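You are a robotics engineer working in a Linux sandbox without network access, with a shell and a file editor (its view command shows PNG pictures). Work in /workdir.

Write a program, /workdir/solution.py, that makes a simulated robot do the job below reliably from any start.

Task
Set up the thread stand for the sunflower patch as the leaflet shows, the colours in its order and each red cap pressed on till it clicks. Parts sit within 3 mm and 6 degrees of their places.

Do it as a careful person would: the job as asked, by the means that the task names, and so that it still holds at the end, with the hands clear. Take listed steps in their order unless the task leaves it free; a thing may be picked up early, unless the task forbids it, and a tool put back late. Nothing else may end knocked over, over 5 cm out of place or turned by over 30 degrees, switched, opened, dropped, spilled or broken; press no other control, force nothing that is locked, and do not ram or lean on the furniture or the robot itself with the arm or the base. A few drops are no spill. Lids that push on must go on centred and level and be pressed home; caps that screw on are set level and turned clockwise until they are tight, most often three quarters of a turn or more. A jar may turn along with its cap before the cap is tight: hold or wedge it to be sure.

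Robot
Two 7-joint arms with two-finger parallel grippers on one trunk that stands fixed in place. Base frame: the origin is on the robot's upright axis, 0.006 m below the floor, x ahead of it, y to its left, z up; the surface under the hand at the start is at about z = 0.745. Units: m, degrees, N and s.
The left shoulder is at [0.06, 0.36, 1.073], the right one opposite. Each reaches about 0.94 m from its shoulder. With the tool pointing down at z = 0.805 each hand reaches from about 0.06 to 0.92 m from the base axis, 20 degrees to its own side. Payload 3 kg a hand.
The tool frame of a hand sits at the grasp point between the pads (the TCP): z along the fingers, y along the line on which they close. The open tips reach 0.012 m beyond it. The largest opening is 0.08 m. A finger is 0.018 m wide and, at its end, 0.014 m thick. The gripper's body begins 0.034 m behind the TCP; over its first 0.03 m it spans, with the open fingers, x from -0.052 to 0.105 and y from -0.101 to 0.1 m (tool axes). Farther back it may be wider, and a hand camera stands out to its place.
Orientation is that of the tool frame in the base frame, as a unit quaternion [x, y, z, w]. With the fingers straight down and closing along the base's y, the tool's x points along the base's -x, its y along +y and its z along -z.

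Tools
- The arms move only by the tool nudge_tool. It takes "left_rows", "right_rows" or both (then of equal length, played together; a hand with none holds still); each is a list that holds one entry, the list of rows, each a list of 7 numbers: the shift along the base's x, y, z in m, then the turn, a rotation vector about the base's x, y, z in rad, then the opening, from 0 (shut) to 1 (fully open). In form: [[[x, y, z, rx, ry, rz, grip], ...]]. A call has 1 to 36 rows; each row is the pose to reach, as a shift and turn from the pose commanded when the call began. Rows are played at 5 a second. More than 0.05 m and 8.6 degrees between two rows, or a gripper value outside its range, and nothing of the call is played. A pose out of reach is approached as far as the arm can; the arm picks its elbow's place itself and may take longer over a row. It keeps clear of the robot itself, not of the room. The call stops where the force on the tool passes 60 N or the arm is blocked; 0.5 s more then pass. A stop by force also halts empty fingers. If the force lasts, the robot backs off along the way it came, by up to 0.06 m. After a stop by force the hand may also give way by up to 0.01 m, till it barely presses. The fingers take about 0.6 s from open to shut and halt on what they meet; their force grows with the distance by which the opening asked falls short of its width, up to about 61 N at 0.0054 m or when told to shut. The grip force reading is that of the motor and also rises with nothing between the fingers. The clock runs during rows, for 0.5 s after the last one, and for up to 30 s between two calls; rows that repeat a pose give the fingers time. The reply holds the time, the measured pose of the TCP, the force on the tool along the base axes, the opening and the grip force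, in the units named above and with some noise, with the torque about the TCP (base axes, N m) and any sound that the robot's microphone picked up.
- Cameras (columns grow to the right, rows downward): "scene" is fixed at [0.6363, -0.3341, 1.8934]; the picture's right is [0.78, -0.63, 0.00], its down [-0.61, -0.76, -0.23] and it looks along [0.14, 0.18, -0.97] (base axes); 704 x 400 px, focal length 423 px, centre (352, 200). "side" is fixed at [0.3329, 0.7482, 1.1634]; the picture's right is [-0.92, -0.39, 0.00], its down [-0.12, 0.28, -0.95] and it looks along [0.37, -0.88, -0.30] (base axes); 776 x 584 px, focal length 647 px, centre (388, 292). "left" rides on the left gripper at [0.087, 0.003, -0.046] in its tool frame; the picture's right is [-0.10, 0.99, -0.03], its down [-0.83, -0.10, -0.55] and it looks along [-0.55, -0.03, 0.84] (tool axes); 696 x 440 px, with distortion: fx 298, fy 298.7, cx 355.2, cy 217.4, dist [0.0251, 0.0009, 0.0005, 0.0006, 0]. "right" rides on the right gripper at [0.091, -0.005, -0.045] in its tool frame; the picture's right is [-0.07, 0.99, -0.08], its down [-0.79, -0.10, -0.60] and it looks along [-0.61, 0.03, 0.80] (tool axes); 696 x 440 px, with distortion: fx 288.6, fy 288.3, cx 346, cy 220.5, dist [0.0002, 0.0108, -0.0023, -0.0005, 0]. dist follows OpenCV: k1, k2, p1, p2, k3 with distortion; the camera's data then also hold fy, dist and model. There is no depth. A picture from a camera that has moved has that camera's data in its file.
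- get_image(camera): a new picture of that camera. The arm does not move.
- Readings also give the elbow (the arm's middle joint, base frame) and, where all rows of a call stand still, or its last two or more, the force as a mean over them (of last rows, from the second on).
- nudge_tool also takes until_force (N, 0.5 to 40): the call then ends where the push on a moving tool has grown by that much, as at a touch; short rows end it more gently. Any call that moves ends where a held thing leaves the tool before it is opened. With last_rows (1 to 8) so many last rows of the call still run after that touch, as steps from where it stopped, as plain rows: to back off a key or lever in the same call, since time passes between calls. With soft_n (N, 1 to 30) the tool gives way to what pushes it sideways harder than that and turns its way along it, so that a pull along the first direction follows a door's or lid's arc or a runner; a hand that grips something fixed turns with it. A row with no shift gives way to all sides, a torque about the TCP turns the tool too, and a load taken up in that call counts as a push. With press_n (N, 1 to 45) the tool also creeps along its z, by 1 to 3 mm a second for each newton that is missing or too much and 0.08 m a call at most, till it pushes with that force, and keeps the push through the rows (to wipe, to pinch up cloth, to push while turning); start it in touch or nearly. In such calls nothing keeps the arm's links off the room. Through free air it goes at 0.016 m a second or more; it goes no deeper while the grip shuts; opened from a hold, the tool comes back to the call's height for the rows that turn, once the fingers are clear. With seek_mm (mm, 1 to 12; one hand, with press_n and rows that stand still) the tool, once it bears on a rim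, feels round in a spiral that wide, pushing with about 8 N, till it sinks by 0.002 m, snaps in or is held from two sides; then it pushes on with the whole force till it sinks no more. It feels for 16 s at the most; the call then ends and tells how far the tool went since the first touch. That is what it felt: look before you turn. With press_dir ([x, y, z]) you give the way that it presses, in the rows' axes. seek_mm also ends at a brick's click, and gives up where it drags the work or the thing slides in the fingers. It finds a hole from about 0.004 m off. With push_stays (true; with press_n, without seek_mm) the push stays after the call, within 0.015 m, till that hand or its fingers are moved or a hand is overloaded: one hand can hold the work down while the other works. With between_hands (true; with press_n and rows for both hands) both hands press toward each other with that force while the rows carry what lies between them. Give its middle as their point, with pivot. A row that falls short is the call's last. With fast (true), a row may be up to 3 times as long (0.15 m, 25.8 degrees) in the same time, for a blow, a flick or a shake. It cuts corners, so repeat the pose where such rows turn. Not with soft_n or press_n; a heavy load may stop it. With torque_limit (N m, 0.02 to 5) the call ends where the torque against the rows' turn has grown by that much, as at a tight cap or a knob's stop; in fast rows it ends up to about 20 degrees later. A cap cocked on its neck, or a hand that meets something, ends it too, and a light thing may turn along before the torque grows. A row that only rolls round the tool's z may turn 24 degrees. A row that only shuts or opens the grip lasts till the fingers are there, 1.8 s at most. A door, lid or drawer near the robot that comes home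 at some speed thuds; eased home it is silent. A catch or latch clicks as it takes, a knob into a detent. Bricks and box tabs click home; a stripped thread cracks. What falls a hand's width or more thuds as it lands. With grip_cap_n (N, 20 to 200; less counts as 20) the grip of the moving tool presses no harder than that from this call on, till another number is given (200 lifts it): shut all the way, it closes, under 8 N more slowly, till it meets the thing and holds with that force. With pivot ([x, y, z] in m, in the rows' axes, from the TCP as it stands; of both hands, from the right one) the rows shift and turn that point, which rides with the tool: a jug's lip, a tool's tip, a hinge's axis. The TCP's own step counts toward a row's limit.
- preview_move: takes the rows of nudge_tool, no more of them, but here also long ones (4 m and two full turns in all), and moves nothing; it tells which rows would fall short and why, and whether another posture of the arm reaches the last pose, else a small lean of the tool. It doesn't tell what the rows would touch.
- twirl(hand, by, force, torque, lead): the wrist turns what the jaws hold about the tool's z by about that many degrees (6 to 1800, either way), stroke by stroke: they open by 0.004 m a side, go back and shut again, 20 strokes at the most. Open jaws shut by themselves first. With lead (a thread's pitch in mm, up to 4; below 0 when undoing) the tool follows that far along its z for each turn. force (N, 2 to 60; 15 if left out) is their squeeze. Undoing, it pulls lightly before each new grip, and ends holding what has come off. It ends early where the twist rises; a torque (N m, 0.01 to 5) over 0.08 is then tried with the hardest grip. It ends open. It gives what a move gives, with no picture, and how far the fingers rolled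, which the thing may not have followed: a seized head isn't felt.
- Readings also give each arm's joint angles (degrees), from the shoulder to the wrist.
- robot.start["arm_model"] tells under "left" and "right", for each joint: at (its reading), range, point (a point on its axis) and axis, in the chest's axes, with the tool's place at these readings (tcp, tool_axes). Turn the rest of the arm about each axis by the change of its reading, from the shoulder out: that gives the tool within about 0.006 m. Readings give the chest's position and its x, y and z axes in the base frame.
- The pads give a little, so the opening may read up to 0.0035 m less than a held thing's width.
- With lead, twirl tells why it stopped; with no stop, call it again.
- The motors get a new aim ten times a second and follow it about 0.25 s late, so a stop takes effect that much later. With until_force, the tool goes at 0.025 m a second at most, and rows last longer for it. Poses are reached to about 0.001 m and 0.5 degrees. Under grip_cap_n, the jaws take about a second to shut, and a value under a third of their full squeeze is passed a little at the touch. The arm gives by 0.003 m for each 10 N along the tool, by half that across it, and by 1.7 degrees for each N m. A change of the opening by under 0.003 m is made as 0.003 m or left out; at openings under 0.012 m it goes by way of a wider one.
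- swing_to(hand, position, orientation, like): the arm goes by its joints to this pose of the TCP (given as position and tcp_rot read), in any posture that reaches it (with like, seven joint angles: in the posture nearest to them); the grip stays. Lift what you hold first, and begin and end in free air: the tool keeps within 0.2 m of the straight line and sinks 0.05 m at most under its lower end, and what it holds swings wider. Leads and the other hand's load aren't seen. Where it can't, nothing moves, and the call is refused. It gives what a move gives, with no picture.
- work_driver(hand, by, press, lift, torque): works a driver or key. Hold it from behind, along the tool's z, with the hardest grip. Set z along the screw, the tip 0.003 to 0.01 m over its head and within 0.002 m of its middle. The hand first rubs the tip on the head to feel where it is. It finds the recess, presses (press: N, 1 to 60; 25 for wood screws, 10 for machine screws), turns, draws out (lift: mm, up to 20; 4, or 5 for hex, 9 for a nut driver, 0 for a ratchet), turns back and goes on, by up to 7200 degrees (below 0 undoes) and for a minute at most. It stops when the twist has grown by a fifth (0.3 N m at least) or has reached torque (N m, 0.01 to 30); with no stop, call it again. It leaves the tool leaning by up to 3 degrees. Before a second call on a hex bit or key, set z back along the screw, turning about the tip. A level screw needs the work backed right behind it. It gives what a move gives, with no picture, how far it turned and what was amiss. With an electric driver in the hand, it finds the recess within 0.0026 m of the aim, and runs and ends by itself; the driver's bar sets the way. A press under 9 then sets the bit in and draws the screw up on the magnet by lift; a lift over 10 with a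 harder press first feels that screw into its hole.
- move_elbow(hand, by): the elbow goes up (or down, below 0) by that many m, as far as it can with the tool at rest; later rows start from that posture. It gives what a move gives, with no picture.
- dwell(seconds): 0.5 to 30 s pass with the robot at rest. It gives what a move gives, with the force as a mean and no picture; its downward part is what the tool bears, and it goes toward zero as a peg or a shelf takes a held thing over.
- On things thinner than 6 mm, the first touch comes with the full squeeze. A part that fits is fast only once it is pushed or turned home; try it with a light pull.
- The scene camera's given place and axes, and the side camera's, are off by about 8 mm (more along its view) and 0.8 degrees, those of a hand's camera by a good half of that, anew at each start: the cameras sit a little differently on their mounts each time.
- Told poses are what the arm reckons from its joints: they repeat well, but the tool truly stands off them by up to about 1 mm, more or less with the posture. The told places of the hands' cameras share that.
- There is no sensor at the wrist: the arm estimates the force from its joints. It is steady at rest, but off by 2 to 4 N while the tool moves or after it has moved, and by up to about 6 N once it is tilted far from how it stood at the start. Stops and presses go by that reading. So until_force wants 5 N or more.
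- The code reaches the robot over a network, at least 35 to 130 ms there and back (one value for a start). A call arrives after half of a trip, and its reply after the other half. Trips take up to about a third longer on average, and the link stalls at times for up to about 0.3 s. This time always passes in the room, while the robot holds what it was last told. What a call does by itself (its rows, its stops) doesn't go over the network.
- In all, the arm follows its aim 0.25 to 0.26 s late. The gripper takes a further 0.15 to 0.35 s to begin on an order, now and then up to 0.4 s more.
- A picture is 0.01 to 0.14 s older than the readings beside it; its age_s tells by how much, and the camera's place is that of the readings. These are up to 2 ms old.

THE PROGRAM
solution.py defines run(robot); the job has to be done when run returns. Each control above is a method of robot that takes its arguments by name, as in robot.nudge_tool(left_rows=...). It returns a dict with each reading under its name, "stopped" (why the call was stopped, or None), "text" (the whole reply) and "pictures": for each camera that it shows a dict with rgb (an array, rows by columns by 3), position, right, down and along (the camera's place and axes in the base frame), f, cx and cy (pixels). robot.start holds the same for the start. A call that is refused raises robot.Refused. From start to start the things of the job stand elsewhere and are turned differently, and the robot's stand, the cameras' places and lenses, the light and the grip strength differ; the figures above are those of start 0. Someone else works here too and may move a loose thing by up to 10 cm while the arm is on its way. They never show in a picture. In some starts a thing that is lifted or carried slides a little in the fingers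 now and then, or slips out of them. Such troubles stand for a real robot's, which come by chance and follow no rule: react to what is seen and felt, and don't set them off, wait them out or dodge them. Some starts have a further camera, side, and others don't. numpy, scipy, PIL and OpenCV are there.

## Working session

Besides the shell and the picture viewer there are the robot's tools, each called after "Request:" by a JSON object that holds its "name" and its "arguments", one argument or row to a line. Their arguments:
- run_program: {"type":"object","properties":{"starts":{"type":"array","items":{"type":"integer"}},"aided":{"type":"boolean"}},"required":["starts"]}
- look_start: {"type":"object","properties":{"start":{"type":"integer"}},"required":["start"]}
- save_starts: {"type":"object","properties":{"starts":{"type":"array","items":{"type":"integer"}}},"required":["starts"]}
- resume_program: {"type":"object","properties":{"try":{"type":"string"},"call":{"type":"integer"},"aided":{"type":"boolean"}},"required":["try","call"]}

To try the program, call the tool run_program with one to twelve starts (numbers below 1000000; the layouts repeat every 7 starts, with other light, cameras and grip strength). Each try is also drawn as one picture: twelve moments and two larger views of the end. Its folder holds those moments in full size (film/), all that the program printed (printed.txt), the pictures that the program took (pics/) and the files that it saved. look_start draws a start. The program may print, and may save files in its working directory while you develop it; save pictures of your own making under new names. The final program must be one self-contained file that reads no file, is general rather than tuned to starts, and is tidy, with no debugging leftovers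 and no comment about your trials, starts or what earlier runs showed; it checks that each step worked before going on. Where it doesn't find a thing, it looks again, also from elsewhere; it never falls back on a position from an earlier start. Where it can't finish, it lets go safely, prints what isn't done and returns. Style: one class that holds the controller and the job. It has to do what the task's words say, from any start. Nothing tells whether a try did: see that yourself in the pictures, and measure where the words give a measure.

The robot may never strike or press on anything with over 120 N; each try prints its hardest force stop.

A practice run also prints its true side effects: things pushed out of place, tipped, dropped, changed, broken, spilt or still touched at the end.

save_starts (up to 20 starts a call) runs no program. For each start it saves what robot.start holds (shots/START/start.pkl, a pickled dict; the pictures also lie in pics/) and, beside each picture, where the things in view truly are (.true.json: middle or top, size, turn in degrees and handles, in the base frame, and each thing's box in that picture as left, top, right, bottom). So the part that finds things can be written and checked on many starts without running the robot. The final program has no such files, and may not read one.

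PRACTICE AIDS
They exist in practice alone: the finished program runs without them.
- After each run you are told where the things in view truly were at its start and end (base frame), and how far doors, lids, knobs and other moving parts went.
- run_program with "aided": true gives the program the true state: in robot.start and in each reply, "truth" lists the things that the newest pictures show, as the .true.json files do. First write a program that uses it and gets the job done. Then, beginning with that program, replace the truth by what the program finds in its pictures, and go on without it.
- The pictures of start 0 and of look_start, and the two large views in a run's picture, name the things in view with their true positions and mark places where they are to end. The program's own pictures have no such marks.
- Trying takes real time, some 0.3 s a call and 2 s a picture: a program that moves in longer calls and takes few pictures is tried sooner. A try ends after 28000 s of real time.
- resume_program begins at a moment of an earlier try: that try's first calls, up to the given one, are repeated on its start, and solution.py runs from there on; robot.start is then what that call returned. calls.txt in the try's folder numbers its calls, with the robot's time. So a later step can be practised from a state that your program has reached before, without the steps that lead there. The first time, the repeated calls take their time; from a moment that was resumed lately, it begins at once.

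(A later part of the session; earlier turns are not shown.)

```bash
cd /workdir && cat src/50_job.py src/55_plan.py
```

```text
class ThreadStandJob:
    """The controller of both arms, and the job that they do."""

    def __init__(self, robot):
        self.robot = robot
        self.readings = dict(robot.start)
        self.arms = [make_arm(robot.start, hand) for hand in SIDE]
        self.mount_errors = {hand: np.zeros(6) for hand in SIDE}
        self.calibrated = False
        self.table, self.size = 0.745, 1.0
        self.things = []
        self.stand, self.block = None, None
        self.working = None
        self.work_area = None
        self.order = []
        self.clicks = 0

    def note(self, *words):
        pass

    # ------------------------------------------------------------ moving

    def measured(self, arm):
        R = Rotation.from_quat(self.readings[arm.hand + "_tcp_rot"]).as_matrix()
        return pose_of(self.readings[arm.hand + "_position"], R, arm.aim[3])

    def width(self, arm):
        return self.readings[arm.hand + "_gripper_width"]

    def rows(self, arm, poses):
        poses = np.array(poses)
        turns = Rotation.from_matrix(attitude(poses) @ attitude(arm.aim).T).as_rotvec()
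        grip = np.full((len(poses), 1), np.clip(arm.opening / FULL_OPENING, 0, 1))
        return {arm.hand + "_rows": [np.hstack([poses[:, :3] - arm.aim[:3], turns, grip]).tolist()]}

    def play(self, arm, poses, **options):
        """Plays poses as rows; tells whether the hand got to the last one."""
        for first in range(0, len(poses), 36):
            batch = poses[first:first + 36]
            reply = self.robot.nudge_tool(**self.rows(arm, batch), **options)
            self.readings.update(reply)
            self.clicks += bool(re.search(r"heard:.*(snap|click)", reply["text"]))
            if "left the tool" in reply["text"]:
                self.readings.update(self.robot.dwell(seconds=2))  # the fingers shut, the thing comes to rest
            arm.aim = min(batch[::-1], key=lambda pose: np.linalg.norm(pose[:3] - self.measured(arm)[:3])
                          + abs(wrap(pose[3] - self.measured(arm)[3])) * MM)
            miss = self.measured(arm) - batch[-1]
            if reply["stopped"] or "press_n" in options or np.linalg.norm(miss[:3]) > 2.5 * MM:
                arm.aim, arm.free_moves = self.measured(arm), 0
                if reply["stopped"] or "out of reach" in reply["text"]:
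                    return False
            else:
                # The hand settles a little off its aim, anew each time: the mean miss tells the true aim.
                arm.free_moves += 1
                arm.aim = batch[-1] + miss / min(arm.free_moves, 6)
        return True

    def glide(self, arm, pose, stride=0.02, **options):
        return self.play(arm, line(arm.aim, pose, stride), **options)

    def set_fingers(self, arm, opening, **options):
        arm.opening = opening
        self.play(arm, [arm.aim] * 2, **options)

    def others(self, *left_out):
        """The things that stand in the room, but for the given ones."""
        held = [arm.held.thing for arm in self.arms if arm.held]
        return [t for t in self.things if not any(t is other for other in (*left_out, *held))]

    def partner(self, arm):
        return next(other for other in self.arms if other is not arm)

    def in_hand(self, arm):
        """The held thing as it stands in the room."""
        now = self.measured(arm)
        return carried(arm.held, now[:3], attitude(now))

    def loads(self):
        return [self.in_hand(arm) for arm in self.arms if arm.held]

    def busy_hand(self, arm):
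        """A hand that holds something stays where it is: a list with that hand, or else an empty one."""
        now = self.measured(arm)
        return [hand_at(now[:3], attitude(now), self.width(arm))] if arm.held else []

    def obstacles(self, arm):
        other = self.partner(arm)
        return surface(*self.others(), *self.busy_hand(other), *([self.in_hand(other)] if other.held else []))

    def route(self, arm, start, goal, stride):
        """Poses that go up, across and down, within reach and just high enough to clear everything."""
        obstacles, load = self.obstacles(arm), load_boxes(arm.held)
        for z in min(start[2], goal[2]) + np.arange(0, 0.36, 0.012):
            a, b = (shifted(pose, max(z - pose[2], 0) * UP) for pose in (start, goal))
            for bulge in (0, 0.04, 0.08, 0.14, 0):
                across = np.array([a] + arc(arm, a, b, 0.02, bulge))
                if np.isfinite(strain(arm, across[2:-2:2])).all():
                    break
            if clearance(arm, across, arm.opening, obstacles, self.table, load).min() > 0.018:
                break
        legs = [line(start, a, stride), arc(arm, a, b, stride, bulge), line(b, goal, stride / 2)]
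        return [pose for leg in legs for pose in leg + leg[-1:] * (len(leg) > 1)]

    def twist(self, arm):
        """How far the upper arm is rolled. The arm picks its elbow's place itself, and that drifts."""
        return abs(self.readings[arm.hand + "_joint angles"][2])

    def change_posture(self, arm, control, **arguments):
        with suppress(self.robot.Refused):
            self.readings.update(control(hand=arm.hand, **arguments))
            arm.aim, arm.free_moves = self.measured(arm), 0

    def travel(self, arm, goal):
        """Takes a hand through free air, elbow up, once the other one, if it is empty, is out of the way."""
        if not self.partner(arm).held:
            self.park(self.partner(arm))
            self.working = arm
        if self.twist(arm) > 35:
            self.change_posture(arm, self.robot.move_elbow, by=0.3)
        if self.twist(arm) > 60 and not arm.held:
            self.park(arm)
        return self.play(arm, self.route(arm, arm.aim, goal, 0.025 if arm.held else 0.045))

    def park(self, arm):
        rest = np.array([0.45, 0.48 * arm.side, self.table + 0.3, 60 * arm.side, 10, 0])
        if not self.calibrated:
            rest[3] = arm.aim[3]
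        if span(arm.aim[:3], rest[:3]) > 0.02:
            self.play(arm, self.route(arm, arm.aim, rest, 0.045))
        if self.twist(arm) > 40:
            self.change_posture(arm, self.robot.swing_to, position=rest[:3].tolist(), like=PARKED_JOINTS,
                                orientation=Rotation.from_matrix(attitude(rest)).as_quat().tolist())

    # ------------------------------------------------------------ looking

    def look(self, arm):
        shot = make_shot(self.robot.get_image(camera=arm.hand)["pictures"][arm.hand], arm.hand)
        shot.told_eye, shot.told_axes = shot.eye, shot.axes
        shot.R = shot.axes @ arm.camera_R.T
        shot.p = shot.eye - shot.R @ arm.camera_p
        shot.fingers = [SimpleNamespace(kind="fingers", shape=finger_shape(self.width(arm)), p=shot.p, R=shot.R, size=1),
                        *self.busy_hand(self.partner(arm))]
        if self.calibrated:
            shot.slack = 1.5 * MM
        remount(shot, self.mount_errors[arm.hand])
        return shot

    def view_pose(self, arm, target, distance, heading, pitch):
        """The pose that has the target a little above the middle of the hand's picture."""
        pose = np.array([0, 0, 0, heading, pitch, 0], float)
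        pose[:3] = target - attitude(pose) @ (arm.camera_p + arm.camera_R @ unit(np.array([0, -0.12, 1])) * distance)
        return pose

    def look_at(self, target, distance, direction, arms=None, unlike=()):
        """A picture of a point from about that far and along about that direction, or None.

        unlike: pictures whose viewpoints are not to be taken again.
        """
        options = []
        for arm in arms or [arm for arm in self.arms if arm.held] or self.arms:
            views = itertools.product(distance * np.array([1, 1.25, 1.6]), range(0, 360, 20), (-45, -30, -15, 0, 15, 25, 35))
            poses = wound(arm, [self.view_pose(arm, target, *view) for view in views])
            eyes = poses[:, :3] + attitude(poses) @ arm.camera_p
            cost = (strain(arm, poses) + 4 * np.linalg.norm((target - eyes) / distance - unit(direction), axis=1)
                    + abs(poses[:, 3] - arm.aim[3]) / 200 + span(poses[:, :3], arm.aim[:3])
                    + sum(10 * (np.linalg.norm(unit(target - eyes) - unit(target - shot.eye), axis=1) < 0.35) for shot in unlike))
            obstacles = self.obstacles(arm)
            options += [(c, arm, pose, obstacles) for c, pose in zip(cost, poses) if c < np.inf and pose[2] > self.table + 0.06]
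        for _, arm, pose, obstacles in sorted(options, key=lambda option: option[0])[:60]:
            if clearance(arm, pose[None], arm.opening, obstacles, self.table, load_boxes(arm.held))[0] > 0.03:
                self.travel(arm, pose)
                return self.look(arm)
        return None

    def look_around(self, target, distance):
        """Pictures of a point from three sides."""
        shots = []
        for direction in ([0.2, 0, -1], [0.4, 0.55, -1], [0.4, -0.55, -1]):
            shot = self.look_at(target, distance, direction, unlike=shots)
            if shot:
                shots.append(altered(shot, fingers=shot.fingers + self.loads()))
        return shots

    def sweep(self, y):
        """Pictures of each half of the table by its own hand, from three sides."""
        shots = []
        for arm in self.arms:
            views = [(0.78, 0, 0.45, 175, 5), (0.62, 0.12, 0.38, 95, 25), (0.74, 0, 0.36, 10, 30)]
            for x, outward, distance, heading, pitch in views if abs(arm.aim[3]) > 90 else views[::-1]:
                target = np.array([x, (y + outward) * arm.side, self.table])
                self.travel(arm, self.view_pose(arm, target, distance, heading * arm.side, pitch))
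                shots.append(self.look(arm))
        return shots

    def take_stock(self, shots):
        """Lists what stands on the table; tells whether the whole kit is among it."""
        self.things = []
        complete = True
        for kind, count in (("stand", 1), ("block", 1), ("reel", 4), ("seat", 4), ("cap", 4), ("bar", 1)):
            found = detect(shots, kind, self.table, self.size, self.things)
            self.note("stock", kind, [(t.p[:2].round(3), round(t.support, 2)) for t in found])
            self.things += found if kind == "reel" else found[:count]
            complete &= len(found) >= count
        self.stand = next(iter(self.all_of("stand")), None)
        return complete

    def all_of(self, kind):
        return [t for t in self.things if t.kind == kind]

    def calibrate(self, shots):
        adjust(shots, self.things, self.mount_errors)
        self.table, self.size = self.stand.p[2], self.stand.size
        self.note("calibrated", self.table, self.size, self.mount_errors)

    def level_things(self):
        for thing in self.things:
            thing.p[2] = self.table

    def survey(self):
        """Finds the kit, and calibrates the hand cameras on it."""
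        shots = self.sweep(0.18)
        self.table = table_height(shots, self.table)
        self.note("table", self.table)
        self.size = 0.97
        for y in (0.4, 0.05, None):
            complete = self.take_stock(shots)
            if self.stand:
                self.level_things()
                self.calibrate(shots)
                complete = self.take_stock(shots)
            if complete or y is None:
                break
            shots += self.sweep(y)
        if not complete:
            raise RuntimeError("parts of the kit were not found")
        self.calibrated = True
        self.block = block = self.all_of("block")[0]
        loose = list(self.things)
        self.things += [make("mast", spot(block, x, 0, KIT.block_floor), size=self.size)
                        for x in (-KIT.block_hole, KIT.block_hole)]
        for arm in self.arms[::-1]:
            for sideways in (0.45, -0.15):
                shots.append(self.look_at(self.stand.p + 0.02 * UP, 0.24, [0.2, -sideways * arm.side, -1], [arm]))
        shots = [shot for shot in shots if shot]
        masts, self.things = self.all_of("mast"), loose
        self.level_things()
        self.calibrate(shots)
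        self.work_area = cv2.convexHull(np.float32([t.p[:2] for t in self.things]))
        for mast, place in zip(masts, places_on(block, "mast")):
            self.things.append(altered(mast, p=spot(block, *place.at), size=self.size, place=place))
        return shots

    def name_reels(self, shots):
        reels = self.all_of("reel")
        gaps = []
        for reel in reels:
            shares = thread_shares(shots, reel, self.others(reel))
            if shares is None:
                shot = self.look_at(reel.p, 0.25, [0.7, 0, -1])
                shares = thread_shares([shot] if shot else [], reel, self.others(reel))
            gaps.append(colour_gaps(np.ones(3) if shares is None else shares))
            self.note("reel", reel.p, shares, gaps[-1].round(2))
        for i, j in zip(*linear_sum_assignment(gaps)):
            reels[i].colour = list(THREADS)[j]

    def read_leaflet(self, shots):
        """The colours for spindles 1 to 4, once two close pictures agree on them."""
        fixed = [make_shot(picture) for name, picture in self.robot.start["pictures"].items() if name not in SIDE]
        kit = list(self.things)
        leaflet = find_leaflet(shots + fixed, self.table, kit)
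        views, orders = [], []
        for sideways in (0, 0.4, -0.4, 0.8, -0.8, 0.2, -0.2):
            self.things = kit + [leaflet] if leaflet else kit
            target = spot(leaflet, 0, 130) if leaflet else np.array([1.05, sideways / 2, self.table + 0.1])
            shot = self.look_at(target, 0.45, [1, sideways, -0.8], unlike=views)
            seen = shot and find_leaflet([shot], self.table, kit, self.all_of("leaflet"))
            views += [shot] if shot else []
            if seen:
                self.note("leaflet", seen.p, seen.size, seen.order, seen.misfit, seen.evidence)
                if seen.order in orders:
                    return seen.order
                leaflet = seen
                orders.append(seen.order)
        raise RuntimeError("the leaflet could not be read")

    # ------------------------------------------------------------ planning

    def best_pose(self, arm, hold, p, R, opening, rise, fall=0.0, margin=0.0):
        """Cost, pose and early release of the best way to have a held thing at a place.

        rise: the way in and out; fall: how far it may slide home alone; margin: more room to keep.
        """
        poses = hand_poses(arm, hold, p, R)
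        costs = strain(arm, np.vstack([poses, shifted(poses, rise * UP)])).reshape(2, -1).max(0)
        costs += abs(poses[:, 3] - bearing(p - arm.points[0]) - 20 * arm.side) / 250
        costs[(abs(poses[:, 4] - 20) > 40) | (abs(poses[:, 5]) > 12)] = np.inf
        obstacles = surface(*self.others(hold.thing))
        obstacles = obstacles[span(obstacles, p) < 0.4]
        best = np.inf, None, 0.0
        for i in np.argsort(costs):
            for early in np.arange(0, fall + 1e-6, 4 * MM):
                if costs[i] + 15 * early >= best[0]:
                    break
                room = clearance(arm, shifted(poses[i:i + 1], early * UP), opening, obstacles, self.table)[0]
                cost = costs[i] + 15 * early + crowding(room - margin)
                if cost < best[0]:
                    best = cost, poses[i], early
        return best

    def pick_pose(self, arm, hold, p, R):
        return self.best_pose(arm, hold, p, R, hold.width + 2 * PICK_GAP, HOVER, margin=hold.thing.snags * SNAG_MARGIN)

    def place_pose(self, arm, hold, place):
        """Cost, pose, early release and the thing's tilt. A bar out of reach goes on a little tilted."""
        fall = {"seat": place.depth - 0.02, "reel": 0.012}.get(hold.thing.kind, 0) if place.depth else 0
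        away = np.sign(place.carrier.R[0, 1])
        options = []
        for tilt in (0, 2, 4, 6, 9) if hold.thing.kind == "bar" and place.depth else (0,):
            R = turn([np.radians(away * tilt), 0, 0])
            cost, pose, early = self.best_pose(arm, hold, spot(place.carrier, *place.at), place.carrier.R @ R,
                                               hold.width + 2 * RELEASE_GAP, place.depth + 0.03, fall)
            options.append(SimpleNamespace(cost=cost + tilt / 3, pose=pose, early=early, tilt=R))
        return min(options, key=lambda option: option.cost)

    def plan(self, thing, place, standing=None):
        """The arm, hold and pose with which to take an upright thing so as to bring it to a place, or None."""
        standing, best, limit = standing or thing, None, np.inf
        for (hold, cost), arm in itertools.product(holds(thing), self.arms):
            cost += 0.25 * (arm is not self.working)
            if cost < limit:
                pick_cost, pose, _ = self.pick_pose(arm, hold, standing.p, standing.R)
                cost += pick_cost
            if cost < limit:
                cost += self.place_pose(arm, hold, place).cost
            if cost < limit:
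                limit = cost
                best = SimpleNamespace(cost=cost, arm=arm, hold=hold, pose=pose, opening=hold.width + 2 * PICK_GAP, place=place)
        return best

    def occupant(self, place):
        return next((t for t in self.things if t.place and t.place.carrier is place.carrier
                     and t.place.at == place.at), None)

    def table_spots(self):
        """Points spread over that part of the table where the kit stood."""
        return np.array([(x, y, self.table) for x in np.arange(0.5, 0.9, 0.03) for y in np.arange(-0.45, 0.46, 0.03)
                         if depth_in(self.work_area, (x, y)) > 0])

    def stopovers(self, thing):
        """Places where a thing may be set down for a while, the best for both arms first."""
        if thing.kind == "mast":
            return self.free_places("mast")
        obstacles = surface(*self.others(thing))
        options = []
        for p, yaw in itertools.product(self.table_spots(), (90, 60, 120) if thing.kind == "bar" else (0,)):
            ground = altered(thing, p=p, R=yawed(yaw), kind="table")
            length = np.linspace(-1, 1, 7) * KIT.bar_x if thing.kind == "bar" else [0]
            room = min(span(obstacles, spot(ground, x)).min() for x in length)
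            if room > 0.045:
                options.append((span(p, TABLE_MIDDLE) - 2 * min(room, 0.1), ground))
        return [SimpleNamespace(carrier=ground, at=(0, 0, 0), depth=0)
                for _, ground in sorted(options, key=lambda option: option[0])[:24:2]]

    def plan_stopover(self, thing, place):
        """The first leg of a way on which the thing is set down once and taken anew, or None."""
        for stop in self.stopovers(thing):
            there = altered(thing, p=spot(stop.carrier, *stop.at), R=stop.carrier.R)
            first = self.plan(thing, place, there) and self.plan(thing, stop)
            if first:
                return first
        return None

    def plan_rescue(self, thing, place):
        """Like plan, for a thing that has fallen over: the hold may also be one to pass it on or to lay it elsewhere."""
        obstacles = surface(*self.others(thing))
        near = KDTree(obstacles)
        grips = [grip for grip in fallen_grips(thing, self.table)
                 if not grip.swung or near.query(surface(grip.swung))[0].min() > 8 * MM]
        options = []
        for arm in self.arms:
            poses = wound(arm, [grip.pose for grip in grips])
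            costs = np.maximum(strain(arm, poses), strain(arm, shifted(poses, HOVER * UP)))
            for grip, pose, cost in zip(grips, poses, costs):
                if cost < np.inf:
                    room = clearance(arm, pose[None], grip.opening, obstacles, self.table, tight=True)[0]
                    cost += grip.cost + 2 * crowding(room - thing.snags * SNAG_MARGIN)
                if cost < np.inf:
                    options.append(altered(grip, cost=cost, arm=arm, pose=pose, place=place))
        plans = []
        for plan in sorted(options, key=lambda option: option.cost)[:40]:
            onward = self.place_pose(plan.arm, plan.hold, place).cost
            if onward > 2:
                onward = min([onward, 10] + [2 + second.cost for second in second_holds(plan.hold)[:1]])
            plans.append(altered(plan, cost=plan.cost + onward))
            if sum(plan.cost < 10 for plan in plans) == 10:
                break
        return min(plans, key=lambda plan: plan.cost, default=None)

    def plan_drag(self, part):
        """The arm, pose and way with which fingertips can draw a part out of a spot where it can't be taken; or None."""
        def effort(arm, poses):
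            costs = np.maximum(strain(arm, poses), strain(arm, shifted(poses, HOVER * UP)))
            costs[costs < np.inf] += crowding(clearance(arm, poses[costs < np.inf], 0, obstacles, self.table, tight=True))
            return costs

        obstacles = surface(*self.others(part))
        options = []
        for arm in self.arms:
            poses = wound(arm, drag_poses(part))
            options += [(cost, arm, pose) for cost, pose in zip(effort(arm, poses), poses) if cost < np.inf]
        options.sort(key=lambda option: option[0])
        for way, (_, arm, pose) in itertools.product(drag_ways(part, self.others(part), self.work_area), options[:12]):
            if effort(arm, np.array(line(pose, shifted(pose, way), 0.015))).max() < np.inf:
                return SimpleNamespace(arm=arm, pose=pose, way=way)
        return None

    def plan_meeting(self, giver, place):
        """The poses in which the hands meet, each from its own side, and the taker's hold; or None."""
        def effort(arm, poses):
            costs = np.full(len(poses), np.inf)
            inward = (attitude(poses)[:, 1, 2] * arm.side < -0.35) & (abs(poses[:, 5]) < 55) & (abs(poses[:, 4]) < 95)
            costs[inward] = np.maximum(strain(arm, poses[inward]), strain(arm, backed(poses[inward], 2 * HOVER)))
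            return 2 * costs + (poses[:, 4:] ** 2).sum(1) / 90 ** 2

        taker, seconds, onward = self.partner(giver), second_holds(giver.held), {}
        for second in seconds:
            if id(second.hold) not in onward:
                onward[id(second.hold)] = min(self.place_pose(taker, second.hold, place).cost, 3)
            second.cost += onward[id(second.hold)]
        obstacles = surface(*self.others())
        for height in (0.2, 0.27, 0.34):
            angles = itertools.product(range(0, 360, 15), range(-75, 76, 15), range(-45, 46, 15))
            giving = wound(giver, [(0.62, 0, self.table + height, *turned) for turned in angles])
            costs = effort(giver, giving)
            giving, costs = giving[costs < 2], costs[costs < 2]
            options = []
            for second in sorted(seconds, key=lambda second: second.cost)[:12]:
                taking = wound(taker, pose_of(giving[:, :3] + attitude(giving) @ second.p, attitude(giving) @ second.R))
                options += [SimpleNamespace(cost=cost, giving=a, taking=b, hold=second.hold) for cost, a, b
                            in zip(second.cost + costs + effort(taker, taking), giving, taking) if cost < np.inf]
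            for meeting in sorted(options, key=lambda option: option.cost)[:30]:
                if all(clearance(arm, pose[None], FULL_OPENING, obstacles, self.table, load_boxes(arm.held))[0] > 0.03
                       for arm, pose in ((giver, meeting.giving), (taker, meeting.taking))):
                    return altered(meeting, thing=carried(giver.held, meeting.giving[:3], attitude(meeting.giving)))
        return None
```

```bash
cd /workdir && cat src/58_track.py src/60_handle.py
```

```text
    # ------------------------------------------------------------ keeping track of things

    def riders(self, carrier):
        return [part for part in self.things if part.place and part.place.carrier is carrier]

    def update(self, thing, seen):
        """Takes over where a thing was seen on the ground plan; what sits on it goes along."""
        change, thing.faint = seen.R @ thing.R.T, False
        thing.p, thing.R = flat(seen.p) + thing.p * UP, yawed(bearing(change[:, 0])) @ thing.R
        for part in self.riders(thing):
            part.p, part.R = spot(thing, *part.place.at), yawed(bearing(change[:, 0])) @ part.R

    def measure(self, shot, thing):
        riders = self.riders(thing)
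        return remeasure(shot, assembly(thing, riders), self.others(thing, *riders) + self.loads())

    def all_in_place(self, shot, wanted):
        """Measures the things around a wanted one, and searches for those that have gone; tells if none has."""
        gone = []
        for thing in self.others():
            if not thing.place and thing.kind != "leaflet" and span(surface(thing), wanted.p).min() < 0.2:
                seen = self.measure(shot, thing)
                if thing is wanted or seen.support < 0.65: self.note("measure", thing.kind, (seen.p - thing.p) / MM, seen.support, seen.share)
                if seen.share > 0.5 or thing is wanted:
                    if seen.there and (thing is wanted or thing.kind in PARTS):
                        self.update(thing, seen)
                    elif not seen.there and (seen.support < 0.4 or thing is wanted):
                        gone.append(thing)
        for thing in gone:
            self.find_again(thing)
        return not gone

    def free_places(self, kind):
        carriers = [self.stand] + (self.all_of("block") if kind == "mast" else [])
        return [place for carrier in carriers for place in places_on(carrier, kind) if not self.occupant(place)]

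    def sightings(self, shots, thing, others, least):
        """Where the pictures show a thing of this kind that is not accounted for, the likeliest first."""
        if thing.kind in PARTS:
            guessed = [altered(thing, p=spot(place.carrier, *place.at), R=place.carrier.R)
                       for place in self.free_places(thing.kind)]
            guessed = [leaning(shots, guess, others) if thing.kind == "mast" else guess for guess in guessed]
        else:
            guessed = [pushed_aside(shots, assembly(thing, self.riders(thing)), others)]
        upright = detect(shots, thing.kind, self.table, self.size, others) if thing.kind != "mast" else []
        for seen in guessed + sorted(upright, key=lambda seen: span(seen.p, thing.p) - seen.support):
            if attested(shots, seen, others):
                yield right_way_up(shots, seen, others)
        if thing.kind in PARTS:
            yield from (seen for seen in find_fallen(shots, thing, others, self.table, guessed) if seen.evidence > least)

    def recognise(self, shots, thing, least=0.33):
        """A missing thing as the pictures show it, or None. least: the evidence needed if it has fallen over."""
        others = self.others(thing, *self.riders(thing))
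        for seen in self.sightings(shots, thing, others, least) if shots else []:
            shares = thread_shares(shots, seen, others) if thing.kind == "reel" else None
            self.note("candidate", seen.p, lean(seen), getattr(seen, "evidence", None))
            if shares is None or could_be(shares, thing.colour):
                return seen
        return None

    def search(self, thing):
        """Looks for a thing where it was last, then all over the table; weak evidence is worth one try."""
        targets = [np.array([x, y, 0]) for x in (0.6, 0.87) for y in (-0.5, -0.17, 0.17, 0.5)]
        targets = [thing.p] + sorted(targets, key=lambda target: span(target, thing.p))
        visited, views = [], []
        while targets:
            visited.append(flat(targets.pop(0)) + self.table * UP)
            views.append(self.look_around(visited[-1], 0.3))
            seen = self.recognise(views[-1], thing)
            if seen and span(seen.p, visited).min() < 0.13:
                return seen
            if seen:
                targets.insert(0, surface(seen).mean(0))
        return next(filter(None, (self.recognise(shots, thing, 0.18) for shots in views if not thing.snags)), None)

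    def find_again(self, thing):
        """Finds a thing that was moved or has fallen, and takes over where it is now."""
        thing.place, thing.presses = None, 0
        seen = self.search(thing)
        if seen is None:
            self.things = [other for other in self.things if other is not thing]
            if thing.kind != "reel" or thing.colour in self.order:
                raise RuntimeError(f"a {thing.kind} was lost and not found again")
            return
        self.note("found again", thing.kind, thing.p, seen.p, lean(seen))
        stayed = span(seen.p, thing.p) < 3 * MM
        if thing.kind in PARTS:
            thing.p, thing.R = seen.p, seen.R
            for place in self.free_places(thing.kind):
                if lean(thing) < 8 and np.linalg.norm(spot(place.carrier, *place.at) - thing.p) < 6 * MM:
                    thing.place = place
        else:
            self.update(thing, seen)
        thing.faint = stayed  # it only shows badly from some side: less evidence will do for the next look

    def search_hold(self, arm, shots):
        """Finds how a thing has slid in the fingers; the first picture is that of the hand that holds it.

        How far a mast has slid along itself hardly shows: that is left to touch.
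        """
        tool, thing = shots[0], self.in_hand(arm)
        guessed = []
        for tip in np.arange(-30, 31, 1 if thing.kind in RODS else 3):
            R = turn(np.radians(tip) * tool.R[:, 1])
            for lift in (0, -0.02) if thing.kind == "reel" else (0,):
                guess = altered(thing, p=tool.p + R @ (thing.p + lift * thing.R[:, 2] - tool.p), R=R @ thing.R)
                axes = pad_axes(guess, tool.R).T[:1 if thing.kind == "mast" else 3:2]
                guessed.append(slide(shots, guess, [], 0.014, axes))
        fitted = [fit_held(shots, guess) for guess in [thing] + sorted(guessed, key=lambda guess: -guess.score)[:5]]
        seen = max(fitted, key=lambda seen: seen.evidence + 0.04 * (seen is fitted[0]))
        self.note("hold", thing.kind, (middle(seen) - middle(thing)) / MM, np.degrees(Rotation.from_matrix(seen.R @ thing.R.T).as_rotvec() @ tool.R), fitted[0].evidence, seen.evidence, seen.support)
        arm.held = reseated(arm.held, seen, tool.p, tool.R)

    def measure_hold(self, arm, shot, in_doubt):
        """Finds how the held thing sits in the fingers. In doubt, the other hand looks from the side."""
        thing = self.in_hand(arm)
        seen = fit_held([shot], thing)
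        self.note("own", thing.kind, (middle(seen) - middle(thing)) / MM, seen.support)
        if in_doubt or seen.support < 0.65 or thing.kind == "mast":  # its own hand sees a mast end on
            across = shot.R[:, 1] * np.sign(shot.R[1, 1] * arm.side)
            side = self.look_at(middle(thing), 0.3, across - 0.3 * UP, [self.partner(arm)])
            self.park(self.partner(arm))
            if side:
                return self.search_hold(arm, [self.look(arm), side])
        arm.held = reseated(arm.held, seen, shot.p, shot.R)

    # ------------------------------------------------------------ taking and putting

    def rise(self, arm, by):
        self.glide(arm, shifted(arm.aim, by * UP), 0.012)

    def still_holding(self, arm):
        """Tells whether the thing is in the fingers; if it has slipped out, it is searched for."""
        if arm.held and self.width(arm) < 0.4 * arm.held.width:
            thing = arm.held.thing
            self.note("LOST", thing.kind, self.measured(arm))
            thing.p = flat(self.in_hand(arm).p) + self.table * UP
            arm.held, arm.opening = None, FULL_OPENING
            self.rise(arm, 0.05)
            self.find_again(thing)
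        elif arm.held and arm.held.thing.kind == "mast" and self.width(arm) < 0.8 * arm.held.width:
            axis, pin = arm.held.R[:, 2], (KIT.mast_h + 2) * MM * self.size  # it hangs by its pin
            arm.held = altered(arm.held, p=arm.held.p - axis * (arm.held.p @ axis + pin), width=self.width(arm))
        return arm.held is not None

    def grip(self, arm, hold, poses):
        """Feels along the poses to a thing and closes the fingers; tells whether they hold it."""
        opening = arm.opening
        self.play(arm, poses, until_force=9)
        if np.linalg.norm((self.measured(arm) - poses[-1])[:3]) < 3.5 * MM:
            self.set_fingers(arm, 0, grip_cap_n=60 if hold.thing.kind in RODS else 40)
            now = self.measured(arm)
            self.note("gripped", hold.thing.kind, self.width(arm) / MM, hold.width / MM, (now - poses[-1])[:3] / MM)
            if 0.7 < self.width(arm) / hold.width < 1.15:
                arm.held = reseated(hold, carried(hold, poses[-1][:3], attitude(poses[-1])), now[:3], attitude(now))
                arm.held.p[1] = hold.p[1]
                return True
            self.set_fingers(arm, opening)
        return False

    def take(self, plan):
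        """Takes a thing up; tells whether it is in the hand."""
        arm, thing = plan.arm, plan.hold.thing
        arm.opening, before = plan.opening, altered(thing)
        self.travel(arm, shifted(plan.pose, HOVER * UP))
        if not self.all_in_place(self.look(arm), thing.place.carrier if thing.place else thing):
            return False
        pose = moved_with(plan.pose, before, thing)
        above = shifted(pose, (HOVER - 0.01) * UP)
        if not self.grip(arm, plan.hold, line(arm.aim, above, 5 * MM) + line(above, pose, 5 * MM)):
            thing.snags += 1
            self.rise(arm, HOVER)
            self.find_again(thing)
            return False
        way_out = (thing.place.depth + 0.02) * thing.R[:, 2] if thing.place else 0.02 * UP
        thing.place, thing.snags = None, 0
        self.glide(arm, shifted(arm.aim, way_out), 6 * MM)
        return self.still_holding(arm)

    def let_go(self, arm):
        self.set_fingers(arm, max(arm.held.width, self.width(arm)) + 2 * RELEASE_GAP)
        arm.held = None

    def hand_over(self, giver, place):
        """Passes the held thing to the other hand, which takes it by its top; tells whether that worked."""
        taker = self.partner(giver)
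        for _ in range(4):
            meeting = self.still_holding(giver) and self.plan_meeting(giver, place)
            if not meeting:
                break
            self.note("meeting", meeting.cost, meeting.giving, meeting.taking)
            taker.opening = meeting.hold.width + 2 * PICK_GAP
            if not (self.travel(giver, meeting.giving) and self.travel(taker, backed(meeting.taking, 2 * HOVER))):
                continue
            self.search_hold(giver, [self.look(giver), self.look(taker)])
            pose = moved_with(meeting.taking, meeting.thing, self.in_hand(giver))
            if np.linalg.norm((pose - meeting.taking)[:3]) > 4 * MM or abs(pose - meeting.taking)[3:].max() > 5:
                continue
            self.glide(taker, backed(pose, 0.045))
            if self.grip(taker, meeting.hold, line(taker.aim, pose, 4 * MM)):
                self.let_go(giver)
                self.glide(giver, backed(giver.aim, 2 * HOVER), 0.012)
                return True
            self.glide(taker, backed(taker.aim, 2 * HOVER), 0.012)
        return False

    def view_over(self, arm, place, pose):
        """The pose for looking at a place, above the one that has the held thing in it. The bar is kept out of the view."""
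        view = shifted(pose, (place.depth + sag(arm.held.thing) + 0.02) * UP)
        if arm.held.thing.kind != "bar" or not place.depth:
            return view
        stand = assembly(self.stand, self.riders(self.stand))
        for back in np.arange(0.08, 0.21, 0.02):
            pose = shifted(view, 0.04 * yawed(view[3])[:, 0] - back * self.stand.R[:, 1] + 0.01 * UP)
            p, R = pose[:3], attitude(pose)
            camera = altered(arm.camera, eye=p + R @ arm.camera_p, axes=R @ arm.camera_R)
            if visible_outline(camera, stand, [carried(arm.held, p, R)]).share > 0.3:
                break
        return pose

    def aim_at(self, arm, place, in_doubt):
        """Brings the held thing over its place and measures both in one picture. Gives the way in, or None."""
        for _ in range(4):
            way = self.place_pose(arm, arm.held, place) if self.still_holding(arm) else None
            if way is None or way.pose is None:
                break
            self.travel(arm, self.view_over(arm, place, way.pose))
            if not self.still_holding(arm):
                break
            shot, carrier = self.look(arm), place.carrier
            if place.depth:
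                carrier = self.measure(shot, place.carrier)
                self.note("measure", carrier.kind, (carrier.p - place.carrier.p) / MM, carrier.support, carrier.share)
                if not carrier.there:
                    self.find_again(place.carrier)
                    continue
                self.update(place.carrier, carrier)
            self.measure_hold(arm, shot, in_doubt)
            pose = nearest_pose(arm.held, spot(carrier, *place.at), carrier.R @ way.tilt, way.pose)
            if np.linalg.norm(pose[:3] - way.pose[:3]) < 4 * MM and abs(pose - way.pose)[3:].max() < 3:
                return altered(way, pose=pose)
        return None

    def lower(self, arm, place, way, seek):
        """Lowers the held thing into its place, or onto the table; tells whether it got there.

        Where it bears on the rim, it feels for the way in, up to 'seek' mm round.
        """
        def at(height):
            return shifted(way.pose, height * UP)

        def height():
            return self.measured(arm)[2] - way.pose[2]

        above, entered = at(place.depth + 4 * MM), at(max(place.depth - 7 * MM, 0))
        end, enough = at(-4 * MM), 0.01
        if place.depth:
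            end, enough = at(way.early or -MM), max(way.early + 4.5 * MM, place.depth - SAFELY_IN[arm.held.thing.kind] * MM)
        self.glide(arm, at(max(height() - 2 * MM, place.depth + 0.01)), 0.015)
        if self.still_holding(arm):
            self.play(arm, line(arm.aim, above, 4 * MM) + line(above, entered, 1.5 * MM) + line(entered, end, 3.5 * MM),
                      until_force=9)
        touch = height()
        self.note("down", (height() - way.early) / MM, "of", place.depth / MM, "early", way.early / MM, (self.measured(arm) - way.pose)[:2] / MM)
        if self.still_holding(arm) and place.depth and enough < touch < place.depth + sag(arm.held.thing) + 3 * MM:
            self.play(arm, [arm.aim] * 5, press_n=10, seek_mm=seek, press_dir=[0, 0, -1])
            self.note("sought", height() / MM, (self.measured(arm) - way.pose)[:2] / MM)
            sunk = max(touch - place.depth, 0)  # by so much at least it has slid down in the fingers
            enough += sunk
            arm.held = altered(arm.held, p=arm.held.p - sunk * arm.held.R[:, 2] * (arm.held.thing.kind == "mast"))
            if way.early and height() < way.early:
                self.rise(arm, way.early - height())
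        return self.still_holding(arm) and height() < enough

    def sits_home(self, shots, thing):
        """Whether the pictures show a thing where it is believed to be; None if they don't show the place."""
        seen = fit(shots, thing, self.others(thing), (1, 1, 5, 1, 1, 0, 0))
        self.note("placed", thing.kind, (seen.p - thing.p) / MM, lean(seen), seen.support, seen.share)
        return None if seen.share < 0.2 else bool(seen.support > 0.45 and np.linalg.norm(seen.p - thing.p) < 6 * MM)

    def put(self, arm, place):
        """Puts the held thing in a place; tells whether the hand is empty.

        Every other try aims at the rim, whose touch tells how low the thing hangs.
        """
        thing = arm.held.thing
        for misses, aside in enumerate((0, 2.5, 0, -2.5, 0)):
            way = self.aim_at(arm, place, misses > 0)
            if way is None:
                break
            way.pose = shifted(way.pose, aside * MM * attitude(way.pose)[:, 1])
            clicks = self.clicks
            if self.lower(arm, place, way, 4 + misses):
                self.let_go(arm)
                self.rise(arm, 0.05)
                thing.p, thing.R = spot(place.carrier, *place.at), place.carrier.R
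                thing.place, thing.clicked = place if place.depth else None, self.clicks > clicks
                if self.sits_home([self.look(arm)], thing) is False:
                    self.find_again(thing)
            if arm.held is None:
                break
            self.rise(arm, max(way.pose[2] + place.depth - arm.aim[2], 0) + 0.02)
        return arm.held is None

    def lay_down(self, arm):
        """Lowers the held thing, as near level as it hangs, onto a free spot of the table and lets go."""
        thing = levelled(self.in_hand(arm))
        foot = flat(middle(thing)) + surface(thing)[:, 2].min() * UP
        level = nearest_pose(arm.held, thing.p, thing.R, arm.aim)
        poses = shifted(level, self.table_spots() - foot)
        poses = poses[np.maximum(strain(arm, poses), strain(arm, shifted(poses, HOVER * UP))) < np.inf]
        room = clearance(arm, poses, FULL_OPENING, self.obstacles(arm), self.table - 0.05, load_boxes(arm.held))
        pose = poses[np.argmin(span(poses[:, :3], TABLE_MIDDLE) - 20 * room)] if len(poses) else arm.aim
        self.travel(arm, shifted(pose, 0.04 * UP))
        self.glide(arm, shifted(arm.aim, (self.table - surface(self.in_hand(arm))[:, 2].min() - 0.03) * UP), 4 * MM, until_force=8)
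        arm.held.thing.p, arm.held.thing.R = self.in_hand(arm).p, self.in_hand(arm).R
        self.note("laid down", thing.kind, arm.aim)
        self.let_go(arm)
        self.rise(arm, HOVER)

    def deliver(self, arm, place):
        """Gets the held thing to a place, else to a stopover, through the other hand if need be, else onto the table."""
        thing = arm.held.thing
        for may_pass in (True, False):
            if self.put(arm, place) or any(self.put(arm, stop) for stop in self.stopovers(thing)):
                return
            if may_pass and self.hand_over(arm, place):
                arm = self.partner(arm)
            elif arm.held:
                self.lay_down(arm)
                return self.find_again(thing)
            else:
                return

    def drag(self, part):
        """Presses on a part with the shut fingertips and draws it into the open; tells whether that could be tried."""
        plan = self.plan_drag(part)
        if plan is None:
            return False
        arm = plan.arm
        arm.opening, part.snags = 0, 0
        self.note("drag", part.kind, arm.hand, plan.pose, plan.way)
        if self.travel(arm, shifted(plan.pose, 0.02 * UP)):
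            if not self.glide(arm, shifted(plan.pose, -8 * MM * UP), 3 * MM, until_force=6):
                stroke = list(np.linspace(arm.aim, shifted(arm.aim, plan.way), 30))
                self.play(arm, [arm.aim] * 6 + stroke, press_n=8, press_dir=[0, 0, -1])
        self.rise(arm, HOVER)
        self.find_again(part)
        return True

    def press_cap(self, cap):
        """Presses on a cap with the shut fingertips, ever harder, till it clicks."""
        options = []
        for arm, pitch in itertools.product(self.arms, (10, 20, 28, 35)):
            edge = attitude([0, 0, 0, 0, pitch, 0]) @ FINGERTIP_EDGE
            hold = hold_at(cap, KIT.cap_h * MM * cap.size * UP - edge, pitch)
            cost, pose, _ = self.best_pose(arm, hold, cap.p, cap.R, 0, HOVER)
            options.append((cost + (arm is not self.working) + abs(pitch - arm.aim[4]) / 100, arm, pose))
        _, arm, pose = min(options, key=lambda option: option[0])
        if pose is None or not self.travel(arm, shifted(pose, 0.025 * UP)):
            return
        clicks = self.clicks
        self.set_fingers(arm, 0)
        if not self.glide(arm, shifted(pose, -8 * MM * UP), 3 * MM, until_force=6):
            for force in (13, 20, 26, 32, 38, 45):
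                if self.clicks == clicks:
                    self.play(arm, [arm.aim] * 6, press_n=force, press_dir=[0, 0, -1])
            for _ in range(4):  # press_n ends at 45 N, and the force may read some newtons too high
                if self.clicks == clicks and self.readings[arm.hand + "_contact_force"][2] < 52:
                    self.play(arm, [shifted(arm.aim, -1.5 * MM * UP)] * 3)
                    arm.aim = self.measured(arm)
            self.play(arm, [arm.aim] * 7, press_n=5, press_dir=[0, 0, -1])
        cap.clicked = self.clicks > clicks
        self.note("pressed", cap.clicked, (self.measured(arm) - pose)[:3] / MM)
        self.rise(arm, 0.05)
```

```bash
cd /workdir && cat src/90_run.py; cat dev/tail.py; cat dev/show.sh; cat /tmp/drop.py
```

```text
    # ------------------------------------------------------------ the job

    def wanted(self, kind):
        """The places on the stand for a kind of part, in the order to fill them, each with the parts that suit it."""
        places = places_on(self.stand, kind)
        if kind == "mast":  # the far socket first: the near one may serve to pass a mast to the other hand
            places.sort(key=lambda place: -span(spot(self.stand, *place.at), self.block.p))
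        return [(place, [t for t in self.all_of(kind) if kind != "reel" or t.colour == colour])
                for place, colour in zip(places, self.order)]

    def mounted(self, kind):
        return [part for place, parts in self.wanted(kind) for part in parts if part is self.occupant(place)]

    def first_plan(self, parts, place):
        """The plan to take one of the parts for a place, by the simplest means that will do; or None."""
        for planner, part in itertools.product((self.plan, self.plan_stopover, self.plan_rescue), parts):
            plan = (lean(part) < 8 or planner == self.plan_rescue) and planner(part, place)
            if plan:
                self.note("plan", part.kind, place.at[0], plan.arm.hand, plan.cost, plan.pose, "" if plan.place is place else "STOPOVER")
                return plan
        return None

    def fill_next(self, kind):
        """Goes for the first free place that a part can be had for; tells if there is one. Fallen parts come first."""
        done = set()
        for place, parts in self.wanted(kind):
            if self.occupant(place):
                done |= {id(part) for part in parts if part is self.occupant(place)}
                continue
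            parts = sorted((part for part in parts if id(part) not in done),
                           key=lambda part: (bool(part.place) and part.place.carrier is self.stand, -part.p[1]))
            fallen = [part for part in parts if not part.place and (lean(part) > 8 or part.p[2] > self.table + 5 * MM)]
            for choice in (fallen, parts):
                plan = self.first_plan(choice, place)
                if plan and self.take(plan):
                    self.deliver(plan.arm, plan.place)
                if plan or any(self.drag(part) for part in choice if not part.place):
                    return True
        return False

    def inspect(self, parts):
        """Looks at the stand, and searches for those parts that are not in their places on it; tells if all are."""
        front = self.stand.R[:, 1]
        shots, unproven = [], list(parts)
        for sideways in (0, 0.6, -0.6):
            shot = unproven and self.look_at(self.stand.p + 0.05 * UP, 0.3, front + sideways * self.stand.R[:, 0] - UP, unlike=shots)
            if shot:
                if not self.all_in_place(shot, self.stand):
                    return False
                shots.append(shot)
                unproven = [part for part in unproven if not self.sits_home([shot], part)]
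        gone = [part for part in unproven if self.sits_home(shots, part) is False]
        for part in gone:
            self.find_again(part)
        return not gone

    def do_step(self, kind):
        """Does one step of the leaflet: gets all parts of a kind into their places, and caps pressed home."""
        count = len(self.wanted(kind))
        for _ in range(4 * count + 9):
            loose = [cap for cap in self.mounted("cap") if not cap.clicked and cap.presses < 3]
            if loose:
                if loose[0].presses == 0 or self.inspect(loose):
                    loose[0].presses += 1
                    self.press_cap(loose[0])
            elif len(self.mounted(kind)) < count:
                if not self.fill_next(kind):
                    break
            elif self.inspect(self.mounted(kind)):
                return
        raise RuntimeError(f"a {kind} could not be brought into its place")

    def report(self, steps_left):
        silent = [str(number) for number, place in enumerate(places_on(self.stand, "cap") if self.stand else [], 1)
                  if self.occupant(place) and not self.occupant(place).clicked]
        if steps_left:
            print("Not done: the steps for", ", ".join(steps_left))
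        if silent:
            print("No click was heard from the cap on spindle", ", ".join(silent))
        if not steps_left and not silent:
            print("The thread stand is set up:", ", ".join(self.order))

    def run(self):
        steps_left = list(PARTS)
        try:
            shots = self.survey()
            self.name_reels(shots)
            self.order = self.read_leaflet(shots)
            while steps_left:
                self.do_step(steps_left[0])
                steps_left.pop(0)
        except (RuntimeError, self.robot.Refused) as problem:
            print("Stopped:", problem)
        self.report(steps_left)
        for arm in self.arms:
            if arm.held:
                self.lay_down(arm)
        for arm in self.arms:
            self.park(arm)


def run(robot):
    ThreadStandJob(robot).run()


# ---- development hooks
import pickle as _pk, time as _tm, traceback as _tb, copy as _cp
np.set_printoptions(suppress=True,linewidth=250,precision=4)
def _fmt(w):
    if isinstance(w,(float,np.floating)): return '%.4f'%w
    return str(w).replace('np.float64','').replace('array','')
class _Spy:
    def __init__(s,r,log): s._r=r; s._log=log; s.start=r.start; s.Refused=r.Refused; s.n=0
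    def __getattr__(s,name):
        def f(**k):
            s.n+=1
            try: rep=getattr(s._r,name)(**k)
            except s._r.Refused as e:
                s._log('  #%d %s REFUSED %s'%(s.n,name,e)); raise
            if name!='get_image':
                h=k.get('hand') or ('left' if 'left_rows' in k else 'right')
                extra=[l for l in rep['text'].split('\n') if not l.startswith(('left_','right_','chest','time_s')) and 'joints allow' not in l and 'so far' not in l]
                rows=k.get(h+'_rows',[[[0]*7]])[0]
                s._log('  #%d %s %s t=%s n=%d d=%s %s -> %s F%s w%s/%s q%s %s %s'%(s.n,name[:5],h[0],rep.get('time_s'),len(rows),np.round(np.array(rows[-1][:3])*1000,1),{a:b for a,b in k.items() if 'rows' not in a} or '',rep.get(h+'_position'),rep.get(h+'_contact_force'),rep.get(h+'_gripper_width'),rep.get(h+'_grasp_force'),[int(q) for q in rep.get(h+'_joint angles',[])],rep['stopped'] or '',extra or ''))
            s.truth=rep.get('truth')
            return rep
        return f
def run(robot):
    fh=open('log.txt','w'); recs=[]; t0=_tm.process_time()
    def log(*w): fh.write(' '.join(_fmt(x) for x in w)+'\n'); fh.flush()
    spy=_Spy(robot,log)
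    class Dev(ThreadStandJob):
        def note(self,*w): log('[%d]'%(_tm.process_time()-t0),*w)
        def travel(self,arm,goal):
            todo=globals().get('_DROP',{}).get(arm.held and arm.held.thing.kind)
            if todo and span(arm.aim,goal)>0.08:
                f=todo.pop(0)
                if f is not None:
                    self.park(self.partner(arm)); P=self.route(arm,arm.aim,goal,0.025)
                    k=next(i for i,p in enumerate(P) if span(p,arm.aim)>=f*span(goal,arm.aim))
                    self.play(arm,P[:k+1]); log('FORCED DROP',arm.aim); arm.opening=self.width(arm)+0.004
                    self.play(arm,P[k+1:k+5]+[P[min(k+4,len(P)-1)]]*3); self.set_fingers(arm,0); self.readings.update(self.robot.dwell(seconds=2)); return False
            return super().travel(arm,goal)
        def look(self,arm):
            s=super().look(arm)
            state={k:v for k,v in vars(self).items() if k not in('robot','readings','wanted')}
            for a in self.arms: a.camera.rgb=np.zeros(a.camera.rgb.shape[:2]+(0,))
            recs.append(_pk.dumps(dict(n=spy.n,shot=altered(s,rgb=None),state=state,truth=spy.truth)))
            log('  #%d look %s'%(spy.n,arm.hand)); return s
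    try:
        if '_STATE' in globals():
            spy.n=_N+2; spy.start=dict(robot.start); spy.start['pictures']={h:robot.get_image(camera=h)['pictures'][h] for h in SIDE}
        job=Dev(spy)
        if '_STATE' in globals():
            vars(job).update(_pk.loads(_STATE)['state'])
            job.block=job.all_of('block')[0]
            for t in job.things: t.shape=SHAPES[t.kind]; t.faint=getattr(t,'faint',False); t.snags=getattr(t,'snags',0)
            for a in job.arms: a.aim=job.measured(a); a.free_moves=0; a.camera=make_shot(spy.start['pictures'][a.hand])
        if '_experiment' in globals(): _experiment(job)
        elif '_STATE' in globals():
            for kind in PARTS:
                if len(job.mounted(kind))<len(job.wanted(kind)):
                    for a in job.arms:
                        if a.held: job.deliver(a,next(p for p,parts in job.wanted(kind) if not job.occupant(p) and any(t is a.held.thing for t in parts)))
                    job.do_step(kind)
                    if globals().get('_UNTIL',kind)==kind: break
        else: job.run()
    except Exception:
        log(_tb.format_exc()); print(_tb.format_exc()[-300:])
    _pk.dump(recs,open('recs.pkl','wb')); log('cpu',_tm.process_time()-t0)
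#!/bin/bash
# show.sh RUN lo hi [width]
awk -v lo=$2 -v hi=$3 '/^  #/{n=substr($1,2)+0} n>=lo && n<=hi' runs/$1/log.txt | sed 's/  */ /g; s/t=[0-9.]* //; s/nudge //' | cut -c1-${4:-200}

import random as _rd
_DROP={'mast':[None]*_rd.randrange(2)+[_rd.uniform(0.1,0.99)],'reel':[None]*_rd.randrange(4)+[_rd.uniform(0.1,0.99)]}
```

```bash
cd /workdir && dev/show.sh 028_start37 415 545 170 | grep -v "look \|^ #[0-9]* [lr] n=" | cut -c1-200; tail -3 runs/028_start37/log.txt | cut -c1-200; cat runs/028_start37/printed.txt; ls runs/028_start37
```

```text
[390] gripped mast 11.8000 11.4165 [ 0.3405 0.2231 -0.4873]
FORCED DROP [ 0.7984 -0.3124 0.9588 -17.1997 27.9065 -0.1363]
 #420 dwell r n=1 d=[0 0 0] {'seconds': 2} -> [0.769, -0.2221, 0.959] F[-1.9, 1.0, -1.8] w0.0/37.1 q[8, 27, 2, 105, -29, 23, -134] 
[391] LOST mast [ 0.769 -0.2221 0.959 -10.4621 28.2588 -0.2062]
 #448 move_ r n=1 d=[0 0 0] {'hand': 'right', 'by': 0.3} -> [0.8085, -0.4196, 0.9375] F[-2.6, 0.6, -1.2] w0.0798/0.1 q[4, 38, -9, 86, -4, 43, 40] ['right hand out of reac
 #476 move_ l n=1 d=[0 0 0] {'hand': 'left', 'by': 0.3} -> [0.6213, 0.4849, 0.9523] F[2.5, -0.6, -1.1] w0.0446/0.0 q[16, 27, -28, 100, 0, 76, -32] ['left hand out of reac
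[450] candidate [ 0.665 -0.1835 0.779 ] 56.5740 0.1819
[450] found again mast [ 0.7695 -0.2227 0.7374] [ 0.665 -0.1835 0.779 ] 56.5740
[452] plan mast 92.0000 right -0.0081 [ 0.6464 -0.2448 0.8252 -286.8879 42. 0. ] 
[452] measure mast [ 2.3071 -0.6242 -0.0083] 0.1616 0.6058
[495] candidate [ 0.7646 -0.0188 0.7545] 90.0000 0.2858
[495] found again mast [ 0.665 -0.1835 0.779 ] [ 0.7646 -0.0188 0.7545] 90.0000
cpu 502.6329
[495] found again mast [ 0.665  -0.1835  0.779 ] [ 0.7646 -0.0188  0.7545] 90.0000
  #543 nudge l t=1675.5 n=13 d=[-379.6  -75.2   94.6]  -> [0.4496, 0.4801, 1.0371] F[3.6, 0.4, -0.4] w0.0446/0.0 q[1, -26, -16, 151, -19, 48, -121]  
cpu 502.6329
Stopped: a mast could not be brought into its place
Not done: the steps for mast, bar
calls.txt
film
film.png
log.txt
pics
printed.txt
recs.pkl
solution.py
```

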